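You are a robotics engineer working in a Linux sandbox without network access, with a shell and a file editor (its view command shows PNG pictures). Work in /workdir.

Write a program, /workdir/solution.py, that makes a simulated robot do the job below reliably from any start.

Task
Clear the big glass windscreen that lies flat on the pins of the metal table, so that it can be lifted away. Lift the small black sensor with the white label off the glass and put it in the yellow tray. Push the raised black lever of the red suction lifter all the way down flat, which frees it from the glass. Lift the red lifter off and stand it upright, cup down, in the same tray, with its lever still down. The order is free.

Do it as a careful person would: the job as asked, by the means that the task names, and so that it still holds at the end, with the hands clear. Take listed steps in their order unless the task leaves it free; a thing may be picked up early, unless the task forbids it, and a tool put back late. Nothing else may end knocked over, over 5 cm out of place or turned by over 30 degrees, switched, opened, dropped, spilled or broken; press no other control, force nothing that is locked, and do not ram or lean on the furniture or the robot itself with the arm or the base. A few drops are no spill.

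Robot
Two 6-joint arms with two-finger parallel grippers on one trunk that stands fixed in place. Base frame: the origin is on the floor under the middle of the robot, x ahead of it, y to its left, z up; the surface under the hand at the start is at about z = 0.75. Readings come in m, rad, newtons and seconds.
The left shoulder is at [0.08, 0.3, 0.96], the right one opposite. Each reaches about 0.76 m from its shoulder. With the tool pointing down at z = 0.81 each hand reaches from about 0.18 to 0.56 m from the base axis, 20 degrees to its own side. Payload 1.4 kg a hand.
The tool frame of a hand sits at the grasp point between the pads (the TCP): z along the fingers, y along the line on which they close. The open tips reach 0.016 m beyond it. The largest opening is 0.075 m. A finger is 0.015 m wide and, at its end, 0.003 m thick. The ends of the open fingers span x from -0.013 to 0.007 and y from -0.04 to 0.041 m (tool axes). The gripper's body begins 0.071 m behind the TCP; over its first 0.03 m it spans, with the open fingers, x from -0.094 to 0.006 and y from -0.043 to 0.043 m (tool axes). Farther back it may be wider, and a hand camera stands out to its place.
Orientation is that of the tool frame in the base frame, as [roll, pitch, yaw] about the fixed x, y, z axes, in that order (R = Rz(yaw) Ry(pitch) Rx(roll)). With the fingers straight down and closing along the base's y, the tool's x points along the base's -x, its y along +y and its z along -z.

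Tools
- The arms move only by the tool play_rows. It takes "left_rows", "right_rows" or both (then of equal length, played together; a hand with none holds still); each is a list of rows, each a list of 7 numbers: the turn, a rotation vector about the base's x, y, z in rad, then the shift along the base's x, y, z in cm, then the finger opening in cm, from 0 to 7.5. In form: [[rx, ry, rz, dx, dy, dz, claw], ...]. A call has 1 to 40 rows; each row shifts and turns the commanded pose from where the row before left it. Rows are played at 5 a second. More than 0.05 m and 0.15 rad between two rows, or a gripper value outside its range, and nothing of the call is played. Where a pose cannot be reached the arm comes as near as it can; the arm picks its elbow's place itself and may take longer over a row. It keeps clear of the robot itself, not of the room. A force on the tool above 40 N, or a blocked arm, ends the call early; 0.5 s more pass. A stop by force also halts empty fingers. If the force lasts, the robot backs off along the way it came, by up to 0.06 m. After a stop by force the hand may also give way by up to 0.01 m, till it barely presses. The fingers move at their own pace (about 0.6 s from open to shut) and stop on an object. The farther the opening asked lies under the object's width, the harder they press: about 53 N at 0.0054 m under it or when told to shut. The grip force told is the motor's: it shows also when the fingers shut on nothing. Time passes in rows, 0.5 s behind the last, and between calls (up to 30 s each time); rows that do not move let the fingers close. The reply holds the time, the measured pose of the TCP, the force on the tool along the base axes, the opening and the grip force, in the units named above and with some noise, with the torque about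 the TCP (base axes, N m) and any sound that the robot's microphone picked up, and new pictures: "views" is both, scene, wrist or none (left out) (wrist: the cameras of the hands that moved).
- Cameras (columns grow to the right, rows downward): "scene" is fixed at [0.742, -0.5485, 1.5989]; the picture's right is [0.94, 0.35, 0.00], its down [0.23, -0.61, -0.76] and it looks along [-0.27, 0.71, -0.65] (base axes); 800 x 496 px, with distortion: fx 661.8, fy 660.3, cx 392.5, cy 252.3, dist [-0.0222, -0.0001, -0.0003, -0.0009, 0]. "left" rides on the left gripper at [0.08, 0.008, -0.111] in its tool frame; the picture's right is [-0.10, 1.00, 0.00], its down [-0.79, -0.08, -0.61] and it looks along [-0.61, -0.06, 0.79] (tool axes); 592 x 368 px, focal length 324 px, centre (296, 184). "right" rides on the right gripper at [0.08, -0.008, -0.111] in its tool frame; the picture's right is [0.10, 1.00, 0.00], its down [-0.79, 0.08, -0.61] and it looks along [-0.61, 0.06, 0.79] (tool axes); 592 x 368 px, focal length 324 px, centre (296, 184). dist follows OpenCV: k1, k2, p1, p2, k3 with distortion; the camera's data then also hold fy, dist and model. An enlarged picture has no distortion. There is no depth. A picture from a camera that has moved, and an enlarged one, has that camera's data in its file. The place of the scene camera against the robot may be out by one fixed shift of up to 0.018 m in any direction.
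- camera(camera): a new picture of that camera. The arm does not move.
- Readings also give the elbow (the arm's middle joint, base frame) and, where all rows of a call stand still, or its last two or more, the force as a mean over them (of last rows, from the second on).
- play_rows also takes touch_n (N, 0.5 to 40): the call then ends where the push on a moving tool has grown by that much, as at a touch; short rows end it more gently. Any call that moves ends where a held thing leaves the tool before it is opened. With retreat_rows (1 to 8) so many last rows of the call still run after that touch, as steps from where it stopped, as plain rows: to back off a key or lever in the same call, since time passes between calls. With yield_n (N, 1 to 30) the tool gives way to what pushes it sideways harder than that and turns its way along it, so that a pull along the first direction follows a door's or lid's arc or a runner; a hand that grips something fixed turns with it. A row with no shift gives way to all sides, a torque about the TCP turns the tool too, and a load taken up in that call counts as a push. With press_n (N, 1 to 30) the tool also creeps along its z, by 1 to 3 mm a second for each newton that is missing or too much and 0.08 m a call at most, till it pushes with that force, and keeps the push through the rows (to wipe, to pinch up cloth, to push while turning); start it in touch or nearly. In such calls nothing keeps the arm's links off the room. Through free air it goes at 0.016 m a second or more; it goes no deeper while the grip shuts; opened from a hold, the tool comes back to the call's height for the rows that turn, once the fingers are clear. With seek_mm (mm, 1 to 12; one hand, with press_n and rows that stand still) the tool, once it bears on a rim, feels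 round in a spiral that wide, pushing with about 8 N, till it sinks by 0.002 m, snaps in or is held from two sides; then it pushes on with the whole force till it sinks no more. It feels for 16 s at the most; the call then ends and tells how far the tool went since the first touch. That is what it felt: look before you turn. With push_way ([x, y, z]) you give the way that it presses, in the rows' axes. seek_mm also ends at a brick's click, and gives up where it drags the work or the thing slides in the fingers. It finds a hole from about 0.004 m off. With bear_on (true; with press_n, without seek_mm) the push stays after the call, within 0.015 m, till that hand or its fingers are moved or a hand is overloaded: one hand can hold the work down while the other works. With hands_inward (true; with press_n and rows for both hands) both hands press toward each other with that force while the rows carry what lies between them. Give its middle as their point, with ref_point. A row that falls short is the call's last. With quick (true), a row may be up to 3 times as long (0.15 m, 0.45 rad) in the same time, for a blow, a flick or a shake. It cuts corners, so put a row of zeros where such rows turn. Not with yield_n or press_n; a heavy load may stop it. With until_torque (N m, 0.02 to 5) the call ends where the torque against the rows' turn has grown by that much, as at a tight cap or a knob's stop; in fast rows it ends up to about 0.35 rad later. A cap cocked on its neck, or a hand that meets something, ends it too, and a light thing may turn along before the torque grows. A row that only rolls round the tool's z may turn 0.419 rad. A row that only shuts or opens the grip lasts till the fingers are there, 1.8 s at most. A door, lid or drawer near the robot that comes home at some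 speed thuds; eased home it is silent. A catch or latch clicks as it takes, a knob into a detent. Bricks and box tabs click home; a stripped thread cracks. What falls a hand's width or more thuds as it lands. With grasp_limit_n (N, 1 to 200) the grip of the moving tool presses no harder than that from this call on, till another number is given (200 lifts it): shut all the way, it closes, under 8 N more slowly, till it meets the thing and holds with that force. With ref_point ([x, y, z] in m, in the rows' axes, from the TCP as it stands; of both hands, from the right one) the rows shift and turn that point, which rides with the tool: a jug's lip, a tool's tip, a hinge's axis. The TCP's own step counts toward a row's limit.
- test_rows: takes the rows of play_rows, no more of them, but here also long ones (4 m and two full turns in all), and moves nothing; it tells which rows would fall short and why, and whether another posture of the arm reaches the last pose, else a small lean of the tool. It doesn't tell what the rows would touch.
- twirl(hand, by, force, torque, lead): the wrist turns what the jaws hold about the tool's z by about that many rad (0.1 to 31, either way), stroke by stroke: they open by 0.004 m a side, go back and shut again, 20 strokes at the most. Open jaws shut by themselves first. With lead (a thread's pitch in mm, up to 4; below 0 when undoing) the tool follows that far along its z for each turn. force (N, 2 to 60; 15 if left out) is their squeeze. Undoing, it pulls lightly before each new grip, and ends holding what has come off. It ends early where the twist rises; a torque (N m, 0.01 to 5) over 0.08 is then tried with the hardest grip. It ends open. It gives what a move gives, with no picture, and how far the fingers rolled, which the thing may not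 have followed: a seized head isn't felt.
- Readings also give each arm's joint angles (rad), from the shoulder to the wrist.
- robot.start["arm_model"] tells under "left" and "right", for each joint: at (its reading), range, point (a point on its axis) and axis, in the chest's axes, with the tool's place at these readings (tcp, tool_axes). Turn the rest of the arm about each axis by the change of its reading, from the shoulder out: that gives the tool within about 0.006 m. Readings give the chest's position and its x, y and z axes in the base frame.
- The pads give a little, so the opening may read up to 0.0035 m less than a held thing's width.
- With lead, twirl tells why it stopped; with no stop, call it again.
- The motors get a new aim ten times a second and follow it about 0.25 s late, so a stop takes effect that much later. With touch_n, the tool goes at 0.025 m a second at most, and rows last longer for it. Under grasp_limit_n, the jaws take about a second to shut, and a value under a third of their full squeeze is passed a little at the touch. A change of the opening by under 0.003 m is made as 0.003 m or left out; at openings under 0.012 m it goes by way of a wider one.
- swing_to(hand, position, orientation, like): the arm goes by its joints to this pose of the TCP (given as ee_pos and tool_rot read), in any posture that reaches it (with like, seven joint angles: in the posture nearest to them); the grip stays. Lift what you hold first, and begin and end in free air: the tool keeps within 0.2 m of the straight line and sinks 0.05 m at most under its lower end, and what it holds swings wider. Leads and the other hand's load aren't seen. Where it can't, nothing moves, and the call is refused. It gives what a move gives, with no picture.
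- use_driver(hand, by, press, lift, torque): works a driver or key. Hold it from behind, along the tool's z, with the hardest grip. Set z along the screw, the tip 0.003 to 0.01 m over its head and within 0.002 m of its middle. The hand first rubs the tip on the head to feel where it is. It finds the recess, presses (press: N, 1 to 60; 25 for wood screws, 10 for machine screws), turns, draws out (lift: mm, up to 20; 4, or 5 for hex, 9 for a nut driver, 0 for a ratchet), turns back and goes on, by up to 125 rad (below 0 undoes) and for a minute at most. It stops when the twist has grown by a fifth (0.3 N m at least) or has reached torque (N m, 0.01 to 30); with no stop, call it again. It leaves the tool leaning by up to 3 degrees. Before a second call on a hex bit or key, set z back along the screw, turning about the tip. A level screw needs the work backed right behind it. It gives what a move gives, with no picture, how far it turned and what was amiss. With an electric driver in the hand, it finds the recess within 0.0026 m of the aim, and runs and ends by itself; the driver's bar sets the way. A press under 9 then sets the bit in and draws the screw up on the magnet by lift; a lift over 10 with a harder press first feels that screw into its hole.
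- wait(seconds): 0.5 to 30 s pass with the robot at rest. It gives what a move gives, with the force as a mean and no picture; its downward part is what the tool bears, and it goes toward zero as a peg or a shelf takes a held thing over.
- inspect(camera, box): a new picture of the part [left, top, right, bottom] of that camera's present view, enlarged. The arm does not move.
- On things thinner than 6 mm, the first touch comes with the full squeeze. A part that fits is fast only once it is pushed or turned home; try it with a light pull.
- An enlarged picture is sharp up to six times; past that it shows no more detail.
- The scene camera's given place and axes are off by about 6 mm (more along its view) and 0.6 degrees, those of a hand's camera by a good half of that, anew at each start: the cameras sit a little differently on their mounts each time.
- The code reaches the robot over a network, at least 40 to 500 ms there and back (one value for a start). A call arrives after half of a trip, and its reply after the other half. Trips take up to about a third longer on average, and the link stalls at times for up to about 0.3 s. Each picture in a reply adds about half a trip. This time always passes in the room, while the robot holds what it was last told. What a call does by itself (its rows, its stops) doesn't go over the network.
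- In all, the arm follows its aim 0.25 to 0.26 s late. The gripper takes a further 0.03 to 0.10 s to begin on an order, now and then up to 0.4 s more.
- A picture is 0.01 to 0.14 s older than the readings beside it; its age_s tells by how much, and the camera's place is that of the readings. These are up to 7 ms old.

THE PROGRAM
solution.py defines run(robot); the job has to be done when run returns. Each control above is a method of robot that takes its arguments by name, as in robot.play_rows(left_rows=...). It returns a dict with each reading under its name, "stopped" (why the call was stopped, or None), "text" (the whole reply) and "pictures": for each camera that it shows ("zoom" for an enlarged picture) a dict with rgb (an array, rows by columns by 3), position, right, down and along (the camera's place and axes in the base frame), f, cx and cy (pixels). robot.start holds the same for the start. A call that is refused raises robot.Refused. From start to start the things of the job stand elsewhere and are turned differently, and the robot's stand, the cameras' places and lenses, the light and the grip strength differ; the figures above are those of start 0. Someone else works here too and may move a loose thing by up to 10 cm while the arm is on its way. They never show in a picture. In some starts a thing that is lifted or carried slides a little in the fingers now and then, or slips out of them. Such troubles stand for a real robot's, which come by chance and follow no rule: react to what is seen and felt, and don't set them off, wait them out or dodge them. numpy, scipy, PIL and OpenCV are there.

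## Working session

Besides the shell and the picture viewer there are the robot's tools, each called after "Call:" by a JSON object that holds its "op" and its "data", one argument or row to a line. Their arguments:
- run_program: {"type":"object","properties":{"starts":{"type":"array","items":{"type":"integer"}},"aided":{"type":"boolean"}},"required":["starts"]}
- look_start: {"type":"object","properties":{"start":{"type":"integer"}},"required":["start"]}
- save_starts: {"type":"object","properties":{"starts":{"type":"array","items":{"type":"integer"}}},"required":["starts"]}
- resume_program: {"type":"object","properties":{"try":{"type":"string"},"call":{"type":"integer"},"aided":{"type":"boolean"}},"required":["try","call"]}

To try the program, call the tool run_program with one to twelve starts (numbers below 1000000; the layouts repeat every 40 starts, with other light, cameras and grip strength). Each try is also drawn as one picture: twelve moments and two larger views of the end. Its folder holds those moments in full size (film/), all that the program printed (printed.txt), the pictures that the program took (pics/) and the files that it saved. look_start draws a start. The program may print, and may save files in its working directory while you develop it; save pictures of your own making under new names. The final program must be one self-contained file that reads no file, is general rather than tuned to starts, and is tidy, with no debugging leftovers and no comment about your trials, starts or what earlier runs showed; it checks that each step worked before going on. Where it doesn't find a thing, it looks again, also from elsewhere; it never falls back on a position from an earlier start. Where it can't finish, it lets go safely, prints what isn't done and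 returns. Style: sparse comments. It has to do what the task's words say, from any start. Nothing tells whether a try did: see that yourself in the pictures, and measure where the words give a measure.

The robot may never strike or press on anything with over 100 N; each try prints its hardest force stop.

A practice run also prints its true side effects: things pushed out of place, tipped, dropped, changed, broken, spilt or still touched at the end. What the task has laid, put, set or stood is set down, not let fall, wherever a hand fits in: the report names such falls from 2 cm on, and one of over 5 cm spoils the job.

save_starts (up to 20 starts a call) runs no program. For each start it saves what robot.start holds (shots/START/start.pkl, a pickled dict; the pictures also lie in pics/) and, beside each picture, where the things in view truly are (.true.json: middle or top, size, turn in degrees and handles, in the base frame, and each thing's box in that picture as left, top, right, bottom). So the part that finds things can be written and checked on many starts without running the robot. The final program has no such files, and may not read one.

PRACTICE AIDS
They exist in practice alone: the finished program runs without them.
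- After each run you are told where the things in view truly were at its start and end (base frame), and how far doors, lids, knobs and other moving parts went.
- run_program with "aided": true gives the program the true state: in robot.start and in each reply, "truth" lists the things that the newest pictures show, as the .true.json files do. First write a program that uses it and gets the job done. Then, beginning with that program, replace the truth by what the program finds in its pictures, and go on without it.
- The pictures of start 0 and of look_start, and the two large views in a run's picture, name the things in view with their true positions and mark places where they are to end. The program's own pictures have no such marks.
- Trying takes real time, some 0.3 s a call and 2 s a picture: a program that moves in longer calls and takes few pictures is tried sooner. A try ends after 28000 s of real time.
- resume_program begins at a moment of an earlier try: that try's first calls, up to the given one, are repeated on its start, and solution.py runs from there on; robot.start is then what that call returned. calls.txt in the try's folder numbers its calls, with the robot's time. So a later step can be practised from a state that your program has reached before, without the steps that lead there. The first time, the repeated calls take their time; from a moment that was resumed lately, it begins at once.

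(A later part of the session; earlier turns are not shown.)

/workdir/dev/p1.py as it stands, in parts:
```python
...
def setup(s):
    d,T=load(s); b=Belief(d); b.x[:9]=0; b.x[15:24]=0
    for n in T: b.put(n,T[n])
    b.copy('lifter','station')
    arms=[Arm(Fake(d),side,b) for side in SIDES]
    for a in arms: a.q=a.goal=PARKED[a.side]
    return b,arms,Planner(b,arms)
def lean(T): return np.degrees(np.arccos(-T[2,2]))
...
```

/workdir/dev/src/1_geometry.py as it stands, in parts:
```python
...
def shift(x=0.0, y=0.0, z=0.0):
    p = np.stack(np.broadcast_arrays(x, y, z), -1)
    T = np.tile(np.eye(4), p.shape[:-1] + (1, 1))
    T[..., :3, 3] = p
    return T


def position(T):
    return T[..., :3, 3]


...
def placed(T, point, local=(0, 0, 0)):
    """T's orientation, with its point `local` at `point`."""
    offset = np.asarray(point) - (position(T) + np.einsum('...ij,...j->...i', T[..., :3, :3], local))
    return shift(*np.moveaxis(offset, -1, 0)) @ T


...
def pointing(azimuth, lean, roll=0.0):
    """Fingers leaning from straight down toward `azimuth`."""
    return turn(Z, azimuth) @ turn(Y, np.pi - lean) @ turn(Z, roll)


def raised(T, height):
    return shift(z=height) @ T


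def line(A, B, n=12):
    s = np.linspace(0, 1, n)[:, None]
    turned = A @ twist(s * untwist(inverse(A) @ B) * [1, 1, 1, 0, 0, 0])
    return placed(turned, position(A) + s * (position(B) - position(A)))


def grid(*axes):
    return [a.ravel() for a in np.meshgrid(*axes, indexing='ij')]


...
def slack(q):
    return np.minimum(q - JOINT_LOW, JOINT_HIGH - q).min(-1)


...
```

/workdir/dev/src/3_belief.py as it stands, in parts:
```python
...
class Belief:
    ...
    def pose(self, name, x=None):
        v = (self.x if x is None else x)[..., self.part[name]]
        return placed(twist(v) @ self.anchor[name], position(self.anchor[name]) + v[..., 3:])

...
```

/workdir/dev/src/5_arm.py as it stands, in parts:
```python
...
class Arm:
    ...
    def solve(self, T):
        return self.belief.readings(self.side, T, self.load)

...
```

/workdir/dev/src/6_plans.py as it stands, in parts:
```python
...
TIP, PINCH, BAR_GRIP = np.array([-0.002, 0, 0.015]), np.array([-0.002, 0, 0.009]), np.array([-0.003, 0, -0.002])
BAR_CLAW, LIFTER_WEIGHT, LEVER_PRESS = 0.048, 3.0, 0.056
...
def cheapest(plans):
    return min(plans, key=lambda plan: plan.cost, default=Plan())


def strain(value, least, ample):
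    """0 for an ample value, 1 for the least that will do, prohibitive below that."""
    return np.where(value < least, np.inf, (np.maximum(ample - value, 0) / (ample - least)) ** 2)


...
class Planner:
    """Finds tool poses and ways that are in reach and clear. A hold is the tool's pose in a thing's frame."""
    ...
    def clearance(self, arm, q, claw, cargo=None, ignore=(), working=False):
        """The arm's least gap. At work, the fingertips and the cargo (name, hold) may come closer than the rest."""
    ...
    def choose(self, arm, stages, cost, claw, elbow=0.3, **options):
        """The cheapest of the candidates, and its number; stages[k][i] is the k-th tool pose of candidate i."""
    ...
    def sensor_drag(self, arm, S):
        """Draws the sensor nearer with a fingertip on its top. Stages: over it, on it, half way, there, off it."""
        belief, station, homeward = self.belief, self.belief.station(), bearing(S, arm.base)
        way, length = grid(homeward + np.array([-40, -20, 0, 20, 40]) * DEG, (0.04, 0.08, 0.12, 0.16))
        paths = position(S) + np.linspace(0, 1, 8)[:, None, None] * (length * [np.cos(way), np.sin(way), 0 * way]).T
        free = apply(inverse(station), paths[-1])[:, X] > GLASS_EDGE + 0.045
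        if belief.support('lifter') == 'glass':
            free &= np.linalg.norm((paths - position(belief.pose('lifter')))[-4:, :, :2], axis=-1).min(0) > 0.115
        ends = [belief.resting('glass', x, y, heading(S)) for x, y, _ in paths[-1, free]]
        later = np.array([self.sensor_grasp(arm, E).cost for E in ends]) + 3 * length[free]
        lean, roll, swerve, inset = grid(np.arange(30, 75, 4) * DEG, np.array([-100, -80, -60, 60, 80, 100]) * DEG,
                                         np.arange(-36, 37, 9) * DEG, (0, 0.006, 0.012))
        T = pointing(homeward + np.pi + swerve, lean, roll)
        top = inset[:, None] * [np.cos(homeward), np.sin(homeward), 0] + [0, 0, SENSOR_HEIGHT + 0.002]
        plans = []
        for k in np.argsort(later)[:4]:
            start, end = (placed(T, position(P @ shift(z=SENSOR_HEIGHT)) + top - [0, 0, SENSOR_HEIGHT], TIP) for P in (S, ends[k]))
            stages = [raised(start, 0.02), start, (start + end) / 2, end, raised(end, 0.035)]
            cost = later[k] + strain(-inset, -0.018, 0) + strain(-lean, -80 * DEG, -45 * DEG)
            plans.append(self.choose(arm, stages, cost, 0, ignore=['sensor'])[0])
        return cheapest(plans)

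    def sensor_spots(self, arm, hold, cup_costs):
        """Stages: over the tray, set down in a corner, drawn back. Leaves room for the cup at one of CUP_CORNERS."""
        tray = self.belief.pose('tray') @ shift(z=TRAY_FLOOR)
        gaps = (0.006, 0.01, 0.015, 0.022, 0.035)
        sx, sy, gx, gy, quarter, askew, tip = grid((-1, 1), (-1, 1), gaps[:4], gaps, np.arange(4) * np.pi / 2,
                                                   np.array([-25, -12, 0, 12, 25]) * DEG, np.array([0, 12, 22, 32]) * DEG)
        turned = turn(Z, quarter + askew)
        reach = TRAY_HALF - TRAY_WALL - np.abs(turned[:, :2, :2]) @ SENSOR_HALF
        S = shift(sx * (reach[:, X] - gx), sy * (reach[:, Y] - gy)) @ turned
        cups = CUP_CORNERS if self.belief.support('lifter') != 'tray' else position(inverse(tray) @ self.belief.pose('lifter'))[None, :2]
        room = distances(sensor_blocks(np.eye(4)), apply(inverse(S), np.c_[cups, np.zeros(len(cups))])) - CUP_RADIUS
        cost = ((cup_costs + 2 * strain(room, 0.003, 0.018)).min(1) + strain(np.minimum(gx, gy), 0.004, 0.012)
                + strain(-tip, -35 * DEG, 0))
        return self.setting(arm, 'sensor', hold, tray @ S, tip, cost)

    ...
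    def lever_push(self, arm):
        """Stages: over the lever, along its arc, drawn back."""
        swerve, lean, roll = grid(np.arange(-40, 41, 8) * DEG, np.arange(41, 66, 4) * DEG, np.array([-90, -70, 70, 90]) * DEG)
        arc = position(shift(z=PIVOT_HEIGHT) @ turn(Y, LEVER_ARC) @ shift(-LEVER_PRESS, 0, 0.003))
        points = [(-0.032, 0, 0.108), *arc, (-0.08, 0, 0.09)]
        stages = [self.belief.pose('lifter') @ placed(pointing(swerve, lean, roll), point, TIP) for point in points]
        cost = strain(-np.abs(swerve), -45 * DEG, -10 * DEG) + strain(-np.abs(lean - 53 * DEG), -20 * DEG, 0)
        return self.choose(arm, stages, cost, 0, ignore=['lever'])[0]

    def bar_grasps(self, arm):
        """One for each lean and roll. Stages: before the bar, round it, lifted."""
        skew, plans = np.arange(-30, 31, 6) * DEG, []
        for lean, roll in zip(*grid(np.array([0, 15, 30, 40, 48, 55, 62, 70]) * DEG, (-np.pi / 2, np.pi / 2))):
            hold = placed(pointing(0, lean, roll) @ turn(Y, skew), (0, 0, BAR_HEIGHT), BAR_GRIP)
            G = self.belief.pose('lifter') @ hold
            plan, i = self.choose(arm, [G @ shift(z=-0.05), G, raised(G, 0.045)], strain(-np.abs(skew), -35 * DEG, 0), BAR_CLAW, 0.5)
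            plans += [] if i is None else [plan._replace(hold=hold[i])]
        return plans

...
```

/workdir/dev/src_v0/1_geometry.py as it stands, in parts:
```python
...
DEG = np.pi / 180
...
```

```bash
cd /workdir; tail -4 /tmp/p1a.txt; cat > dev/p2.py <<'EOF'
__name__='x'
exec(open('dev/p1.py').read())
np.set_printoptions(precision=3)
ch=Planner.choose
def ch2(self,arm,stages,cost,claw,elbow=0.3,**o):
    r=ch(self,arm,stages,cost,claw,elbow,**o)
    if len(stages)==5:
        q=arm.solve(np.array(stages)); ok=np.flatnonzero((slack(q).min(0)>0.0))
        print(arm.side,'cost',cost.min(),'n',len(ok))
        if len(ok):
            c=self.clearance(arm,q[:,ok],claw,working=True,**o)
            for j in np.argsort(-np.minimum(c.min(0)/0.008,q[:,ok,2].min(0)/0.3))[:4]: i=ok[j]; print('  lean %.0f'%lean(stages[1][i]),'q',q[1,i],'slack',slack(q[:,i]).min().round(3),'clear',c[:,j])
    return r
Planner.choose=ch2
for s in (0,27,34):
    b,arms,P=setup(s); print(s)
    for a in arms: P.sensor_drag(a,b.pose('sensor'))
EOF
python3 dev/p2.py
```

```text
16 | l g  inf     d  3.1  8cm p  1.3 l23 | r g  inf     d  3.4 16cm p  1.3 l23 | lever  0.0 bar n4 l  0.5 l71 p  0.7 l70 2+0s
17 | l g  inf     d  inf      p  3.3 l33 | r g  1.1 l39 d  inf      p  1.8 l28 | lever  0.0 bar n10 r  0.8 l40 p  0.7 l41 0+1s
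18 | l g  2.5 l71 d  2.3  8cm p  1.8 l38 | r g  2.7 l71 d  2.0  4cm p  1.8 l38 | lever  0.0 bar n4 l  0.5 l71 p  0.9 l70 1+0s
19 | l g  inf     d  inf      p  1.3 l23 | r g  inf     d  1.8 16cm p  1.3 l23 | lever  0.0 bar n7 r  0.7 l70 p  0.7 l70 1+0s
0
left cost inf n 0
left cost inf n 0
left cost inf n 0
left cost inf n 0
right cost 2.2214750614056955 n 40
  lean 74 q [ 0.414  1.163  0.385  0.283  0.071 -1.376] slack 0.173 clear [ 0.026  0.006  0.006 -0.     0.016]
  lean 74 q [ 0.459  1.243  0.279  0.318  0.266 -1.668] slack 0.014 clear [ 0.018 -0.002  0.006  0.003  0.018]
  lean 74 q [ 0.359  1.156  0.346  0.331 -0.133 -1.086] slack 0.095 clear [ 0.024  0.004  0.005 -0.004  0.019]
  lean 74 q [0.373 1.17  0.314 0.363 0.334 1.146] slack 0.03 clear [ 0.021  0.001  0.01  -0.006  0.025]
right cost 2.5090673263468712 n 45
  lean 74 q [ 0.414  1.163  0.385  0.283  0.071 -1.376] slack 0.173 clear [0.026 0.006 0.006 0.007 0.042]
  lean 74 q [ 0.366  1.166  0.379  0.288 -0.126 -1.433] slack 0.164 clear [0.026 0.006 0.006 0.009 0.042]
  lean 74 q [ 0.367  1.112  0.485  0.236 -0.126 -1.432] slack 0.3 clear [0.026 0.006 0.005 0.008 0.039]
  lean 74 q [ 0.319  1.168  0.37   0.308 -0.323 -1.492] slack 0.15 clear [0.025 0.005 0.005 0.008 0.033]
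right cost 2.6346083807003313 n 40
  lean 74 q [ 0.313  1.169  0.317  0.361 -0.329 -1.145] slack 0.036 clear [ 0.024  0.004  0.006 -0.004  0.024]
  lean 74 q [ 0.272  1.161  0.389  0.281 -0.066  1.377] slack 0.179 clear [ 0.026  0.006  0.006 -0.006  0.018]
  lean 74 q [ 0.272  1.172  0.356  0.347 -0.519 -1.56 ] slack 0.127 clear [ 0.024  0.004  0.005 -0.007  0.025]
  lean 74 q [0.326 1.156 0.347 0.331 0.138 1.087] slack 0.097 clear [ 0.02   0.     0.009 -0.01   0.021]
right cost 2.716864461624451 n 43
  lean 74 q [0.367 1.114 0.476 0.256 0.328 1.494] slack 0.289 clear [0.028 0.008 0.007 0.012 0.031]
  lean 74 q [0.319 1.165 0.38  0.287 0.131 1.434] slack 0.166 clear [0.027 0.007 0.007 0.008 0.029]
  lean 74 q [0.366 1.169 0.368 0.309 0.328 1.494] slack 0.148 clear [0.028 0.008 0.008 0.015 0.033]
  lean 74 q [0.413 1.174 0.351 0.351 0.524 1.562] slack 0.119 clear [0.029 0.009 0.008 0.024 0.042]
27
left cost 2.277290946909887 n 43
  lean 74 q [-0.469  1.16   0.379  0.336 -0.519 -1.56 ] slack 0.16 clear [0.008 0.006 0.008 0.021 0.04 ]
  lean 74 q [-0.375  1.155  0.4    0.278 -0.126 -1.433] slack 0.193 clear [-0.001 -0.001  0.001  0.024  0.045]
  lean 70 q [-0.422  1.165  0.367  0.371  0.128  1.792] slack 0.078 clear [ 0.006 -0.003  0.003  0.021  0.045]
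  lean 70 q [-0.373  1.164  0.314  0.425 -0.122 -1.441] slack 0.023 clear [-0.003 -0.005  0.001  0.028  0.046]
left cost 2.6778904901138434 n 46
  lean 74 q [-0.469  1.16   0.379  0.336 -0.519 -1.56 ] slack 0.16 clear [0.008 0.006 0.008 0.007 0.032]
  lean 74 q [-0.424  1.178  0.407  0.262 -0.326 -1.842] slack 0.01 clear [-0.001 -0.004  0.     0.     0.033]
  lean 70 q [-0.374  1.171  0.35   0.399  0.321  1.866] slack 0.004 clear [ 0.003 -0.004 -0.005  0.002  0.031]
  lean 74 q [-0.374  1.103  0.501  0.228 -0.126 -1.432] slack 0.32 clear [-0.004 -0.006 -0.003  0.01   0.027]
left cost 2.6803385956615857 n 43
  lean 74 q [-0.375  1.155  0.4    0.278 -0.126 -1.433] slack 0.193 clear [-0.001 -0.001  0.01   0.024  0.048]
  lean 70 q [-0.422  1.165  0.367  0.371  0.128  1.792] slack 0.078 clear [ 0.006 -0.003  0.001  0.021  0.055]
  lean 70 q [-0.373  1.164  0.314  0.425 -0.122 -1.441] slack 0.023 clear [-0.003 -0.005  0.015  0.028  0.058]
  lean 74 q [-0.469  1.16   0.379  0.336 -0.519 -1.56 ] slack 0.16 clear [ 0.008  0.006 -0.004 -0.005  0.029]
left cost 2.924614576374661 n 48
  lean 74 q [-0.469  1.16   0.379  0.336 -0.519 -1.56 ] slack 0.16 clear [0.008 0.006 0.008 0.008 0.033]
  lean 70 q [-0.423  1.171  0.352  0.397 -0.317 -1.864] slack 0.005 clear [-0.003 -0.006 -0.003  0.009  0.017]
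  lean 74 q [-0.374  1.103  0.501  0.228 -0.126 -1.432] slack 0.32 clear [-0.004 -0.006 -0.006  0.002  0.003]
  lean 74 q [-0.424  1.178  0.407  0.262 -0.326 -1.842] slack 0.027 clear [-0.001 -0.004 -0.006  0.001  0.016]
right cost 2.0700682109904616 n 38
  lean 74 q [ 0.333  1.175  0.348  0.351 -0.519 -1.56 ] slack 0.114 clear [ 0.023  0.004  0.005 -0.011  0.021]
  lean 74 q [ 0.374  1.173  0.308  0.366 -0.329 -1.145] slack 0.014 clear [ 0.021  0.001  0.003 -0.011  0.02 ]
  lean 70 q [ 0.333  1.176  0.346  0.379 -0.065  1.722] slack 0.111 clear [ 0.016 -0.004 -0.003 -0.013  0.021]
  lean 70 q [0.38  1.122 0.451 0.33  0.128 1.792] slack 0.078 clear [ 0.016 -0.004 -0.002 -0.014  0.017]
right cost 2.40428083796779 n 43
  lean 74 q [ 0.475  1.166  0.378  0.287  0.071 -1.376] slack 0.163 clear [0.026 0.006 0.006 0.012 0.024]
  lean 74 q [ 0.428  1.169  0.371  0.292 -0.126 -1.433] slack 0.153 clear [0.025 0.005 0.005 0.007 0.019]
  lean 74 q [ 0.428  1.114  0.479  0.239 -0.126 -1.432] slack 0.293 clear [0.025 0.005 0.005 0.003 0.017]
  lean 70 q [ 0.475  1.178  0.342  0.381  0.069 -1.72 ] slack 0.104 clear [0.023 0.003 0.005 0.005 0.025]
right cost 2.410050727382135 n 38
  lean 74 q [ 0.428  1.169  0.371  0.292 -0.126 -1.433] slack 0.153 clear [0.025 0.005 0.005 0.001 0.018]
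  lean 74 q [0.38  1.169 0.372 0.291 0.131 1.434] slack 0.155 clear [0.026 0.006 0.006 0.001 0.019]
  lean 70 q [ 0.428  1.182  0.334  0.387 -0.124 -1.79 ] slack 0.051 clear [ 0.022  0.002  0.001 -0.001  0.018]
  lean 74 q [ 0.38   1.172  0.362  0.312 -0.324 -1.492] slack 0.139 clear [ 0.024  0.004  0.005 -0.003  0.02 ]
right cost 2.6395274126106605 n 38
  lean 74 q [0.475 1.178 0.343 0.355 0.524 1.562] slack 0.106 clear [0.019 0.008 0.008 0.009 0.031]
  lean 74 q [ 0.475  1.166  0.378  0.287  0.071 -1.376] slack 0.163 clear [0.026 0.006 0.006 0.005 0.04 ]
  lean 74 q [ 0.428  1.169  0.371  0.292 -0.126 -1.433] slack 0.153 clear [0.025 0.005 0.005 0.006 0.041]
  lean 74 q [ 0.428  1.114  0.479  0.239 -0.126 -1.432] slack 0.293 clear [0.025 0.005 0.005 0.005 0.04 ]
34
left cost 1.939117370333153 n 64
  lean 74 q [-0.379  1.11   0.443  0.28   0.138  1.087] slack 0.24 clear [-0.006 -0.003  0.008  0.025  0.046]
  lean 74 q [-0.386  1.183  0.349  0.314 -0.323 -1.492] slack 0.121 clear [-0.006 -0.007  0.001  0.023  0.045]
  lean 70 q [-0.434  1.128  0.449  0.324 -0.065  1.722] slack 0.148 clear [ 0.009 -0.007 -0.002  0.02   0.054]
  lean 66 q [-0.387  1.14   0.359  0.475  0.124  1.8  ] slack 0.07 clear [ 0.003 -0.008  0.01   0.024  0.054]
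left cost 2.256951266785904 n 64
  lean 74 q [-0.379  1.11   0.443  0.28   0.138  1.087] slack 0.24 clear [-0.006 -0.003  0.004  0.025  0.041]
  lean 74 q [-0.386  1.183  0.349  0.314 -0.323 -1.492] slack 0.121 clear [-0.006 -0.007  0.008  0.011  0.031]
  lean 70 q [-0.434  1.128  0.449  0.324 -0.065  1.722] slack 0.148 clear [ 0.009 -0.007 -0.001  0.019  0.054]
  lean 66 q [-0.387  1.14   0.359  0.475  0.124  1.8  ] slack 0.07 clear [ 0.003 -0.008  0.008  0.024  0.056]
left cost 2.635825823619097 n 64
  lean 74 q [-0.379  1.11   0.443  0.28   0.138  1.087] slack 0.24 clear [-0.006 -0.003 -0.004  0.01   0.005]
  lean 74 q [-0.386  1.183  0.349  0.314 -0.323 -1.492] slack 0.121 clear [-0.006 -0.007 -0.006  0.008  0.031]
  lean 70 q [-0.434  1.128  0.449  0.324 -0.065  1.722] slack 0.148 clear [ 0.009 -0.007 -0.001  0.009  0.039]
  lean 66 q [-0.387  1.14   0.359  0.475  0.124  1.8  ] slack 0.07 clear [ 0.003 -0.008  0.003  0.009  0.042]
left cost 2.6899989706220886 n 67
  lean 74 q [-0.379  1.11   0.443  0.28   0.138  1.087] slack 0.24 clear [-0.006 -0.003 -0.001  0.013  0.008]
  lean 74 q [-0.386  1.183  0.349  0.314 -0.323 -1.492] slack 0.121 clear [-0.006 -0.007 -0.005  0.008  0.023]
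  lean 70 q [-0.434  1.128  0.449  0.324 -0.065  1.722] slack 0.148 clear [ 0.009 -0.007 -0.001  0.01   0.038]
  lean 66 q [-0.387  1.14   0.359  0.475  0.124  1.8  ] slack 0.07 clear [ 0.003 -0.008  0.003  0.006  0.04 ]
right cost 2.408276385841037 n 2
  lean 74 q [0.41  1.249 0.277 0.306 0.132 1.783] slack 0.016 clear [ 0.007 -0.013 -0.011 -0.022  0.007]
  lean 74 q [ 0.454  1.25   0.275  0.307 -0.128 -1.782] slack 0.012 clear [ 0.014 -0.006 -0.004 -0.022  0.009]
right cost 2.457935198089486 n 2
  lean 74 q [ 0.454  1.25   0.275  0.307 -0.128 -1.782] slack 0.012 clear [ 0.014 -0.006 -0.001 -0.005  0.015]
  lean 74 q [0.41  1.249 0.277 0.306 0.132 1.783] slack 0.016 clear [ 0.007 -0.013 -0.011 -0.029 -0.   ]
right cost 2.920480165378751 n 2
  lean 74 q [ 0.454  1.25   0.275  0.307 -0.128 -1.782] slack 0.012 clear [ 0.014 -0.006 -0.005  0.006  0.027]
  lean 74 q [0.41  1.249 0.277 0.306 0.132 1.783] slack 0.016 clear [ 0.007 -0.013 -0.012 -0.008 -0.001]
right cost 3.027759889682129 n 2
  lean 74 q [ 0.454  1.25   0.275  0.307 -0.128 -1.782] slack 0.012 clear [ 0.014 -0.006 -0.006 -0.004  0.022]
  lean 74 q [0.41  1.249 0.277 0.306 0.132 1.783] slack 0.016 clear [ 0.007 -0.013 -0.011 -0.009  0.014]
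```

```bash
cd /workdir; python3 - <<'EOF'
p='dev/src/6_plans.py'; s=open(p).read()
a=s.index("        lean, roll, swerve, inset = grid(np.arange(30, 75, 4)"); b=s.index("    def sensor_spots")
s=s[:a]+'''        lean, roll, swerve, inset = self.random.uniform([40 * DEG, 55 * DEG, -35 * DEG, 0], [76 * DEG, 100 * DEG, 35 * DEG, 0.016], (8000, 4)).T
        roll[::2] *= -1
        touch = inset[:, None] * [np.cos(homeward), np.sin(homeward), 0] + [0, 0, 0.002]
        plans = []
        for k in np.argsort(later)[:4]:
            middle = line(S, ends[k], 3)
            start, half, end = (placed(pointing(homeward + np.pi + swerve, np.minimum(lean, most), roll),
                                       position(P @ shift(z=SENSOR_HEIGHT)) + touch, TIP)
                                for P, most in zip(middle, np.array([76, 68, 62]) * DEG))
            cost = later[k] + strain(-inset, -0.018, 0) + strain(-lean, -80 * DEG, -45 * DEG)
            plans.append(self.choose(arm, [raised(start, 0.02), start, half, end, raised(end, 0.035)], cost, 0, ignore=['sensor'])[0])
        return cheapest(plans)

'''+s[b:]
s=s.replace("grid(np.arange(-40, 41, 8) * DEG, np.arange(41, 66, 4) * DEG","grid(np.arange(-64, 65, 8) * DEG, np.arange(41, 70, 4) * DEG").replace("strain(-np.abs(swerve), -45 * DEG, -10 * DEG)","strain(-np.abs(swerve), -65 * DEG, -10 * DEG)")
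s=s.replace("skew, plans = np.arange(-30, 31, 6) * DEG, []","(skew, along), plans = grid(np.arange(-54, 55, 6) * DEG, (-0.016, -0.008, 0, 0.008, 0.016)), []")
s=s.replace("(0, 0, BAR_HEIGHT), BAR_GRIP)","position(shift(0, along, BAR_HEIGHT)), BAR_GRIP)")
s=s.replace("""            plan, i = self.choose(arm, [G @ shift(z=-0.05), G, raised(G, 0.045)], strain(-np.abs(skew), -35 * DEG, 0), BAR_CLAW, 0.5)
""","""            cost = 2 * strain(-np.abs(skew), -55 * DEG, 0) + strain(-np.abs(along), -0.02, 0)
            plan, i = self.choose(arm, [G @ shift(z=-0.05), G, raised(G, 0.045)], cost, BAR_CLAW, 0.5)
""")
open(p,'w').write(s)
EOF
export OMP_NUM_THREADS=1; python3 dev/p1.py 0 27 34 35 10 13 16 39 36 37 38
```

```text
 0 | l g  inf     d  inf      p  1.3 l23 | r g  inf     d  5.1  8cm p  1.3 l23 | lever  0.1 bar n3 l  1.1 l71 p  0.7 l70 1+0s
27 | l g  inf     d  inf      p  1.4 l33 | r g  inf     d  5.3 12cm p  1.3 l23 | lever  0.0 bar n7 l  0.5 l71 p  0.8 l70 2+0s
34 | l g  inf     d  inf      p  1.4 l33 | r g  inf     d  inf      p  1.4 l33 | lever  0.0 bar n7 l  0.5 l71 p  0.7 l70 2+0s
35 | l g  inf     d  inf      p  1.4 l23 | r g  1.0 l50 d  inf      p  2.7 l38 | lever  0.9 bar n1 r  3.0 l72 p  0.7 l77 0+0s
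10 | l g  inf     d  inf      p  1.3 l23 | r g  inf     d  2.7 16cm p  1.3 l23 | lever  0.0 bar n7 l  0.6 l72 p  0.8 l70 3+0s
13 | l g  inf     d  2.7 16cm p  1.3 l23 | r g  inf     d  5.7 16cm p  inf     | lever  0.0 bar n10 l  0.6 l71 p  0.8 l70 5+1s
16 | l g  inf     d  2.9  8cm p  1.3 l23 | r g  inf     d  3.2 16cm p  1.3 l23 | lever  0.0 bar n7 l  0.5 l71 p  0.7 l70 5+0s
39 | l g  inf     d  inf      p  1.3 l23 | r g  inf     d  2.4 16cm p  1.3 l23 | lever  0.0 bar n7 l  0.6 l72 p  1.0 l62 3+0s
36 | l g  inf     d  2.4  8cm p  1.3 l23 | r g  1.4 l49 d  inf      p  2.0 l38 | lever  0.0 bar n18 l  0.4 l71 p  1.0 l62 2+1s
37 | l g  2.0 l67 d  1.8  4cm p  1.6 l43 | r g  inf     d  2.7  8cm p  1.4 l33 | lever  0.0 bar n7 l  0.5 l71 p  0.8 l70 2+0s
38 | l g  inf     d  4.2 12cm p  1.4 l33 | r g  inf     d  1.6 16cm p  1.4 l33 | lever  0.0 bar n11 l  0.4 l71 p  1.0 l62 3+1s
```

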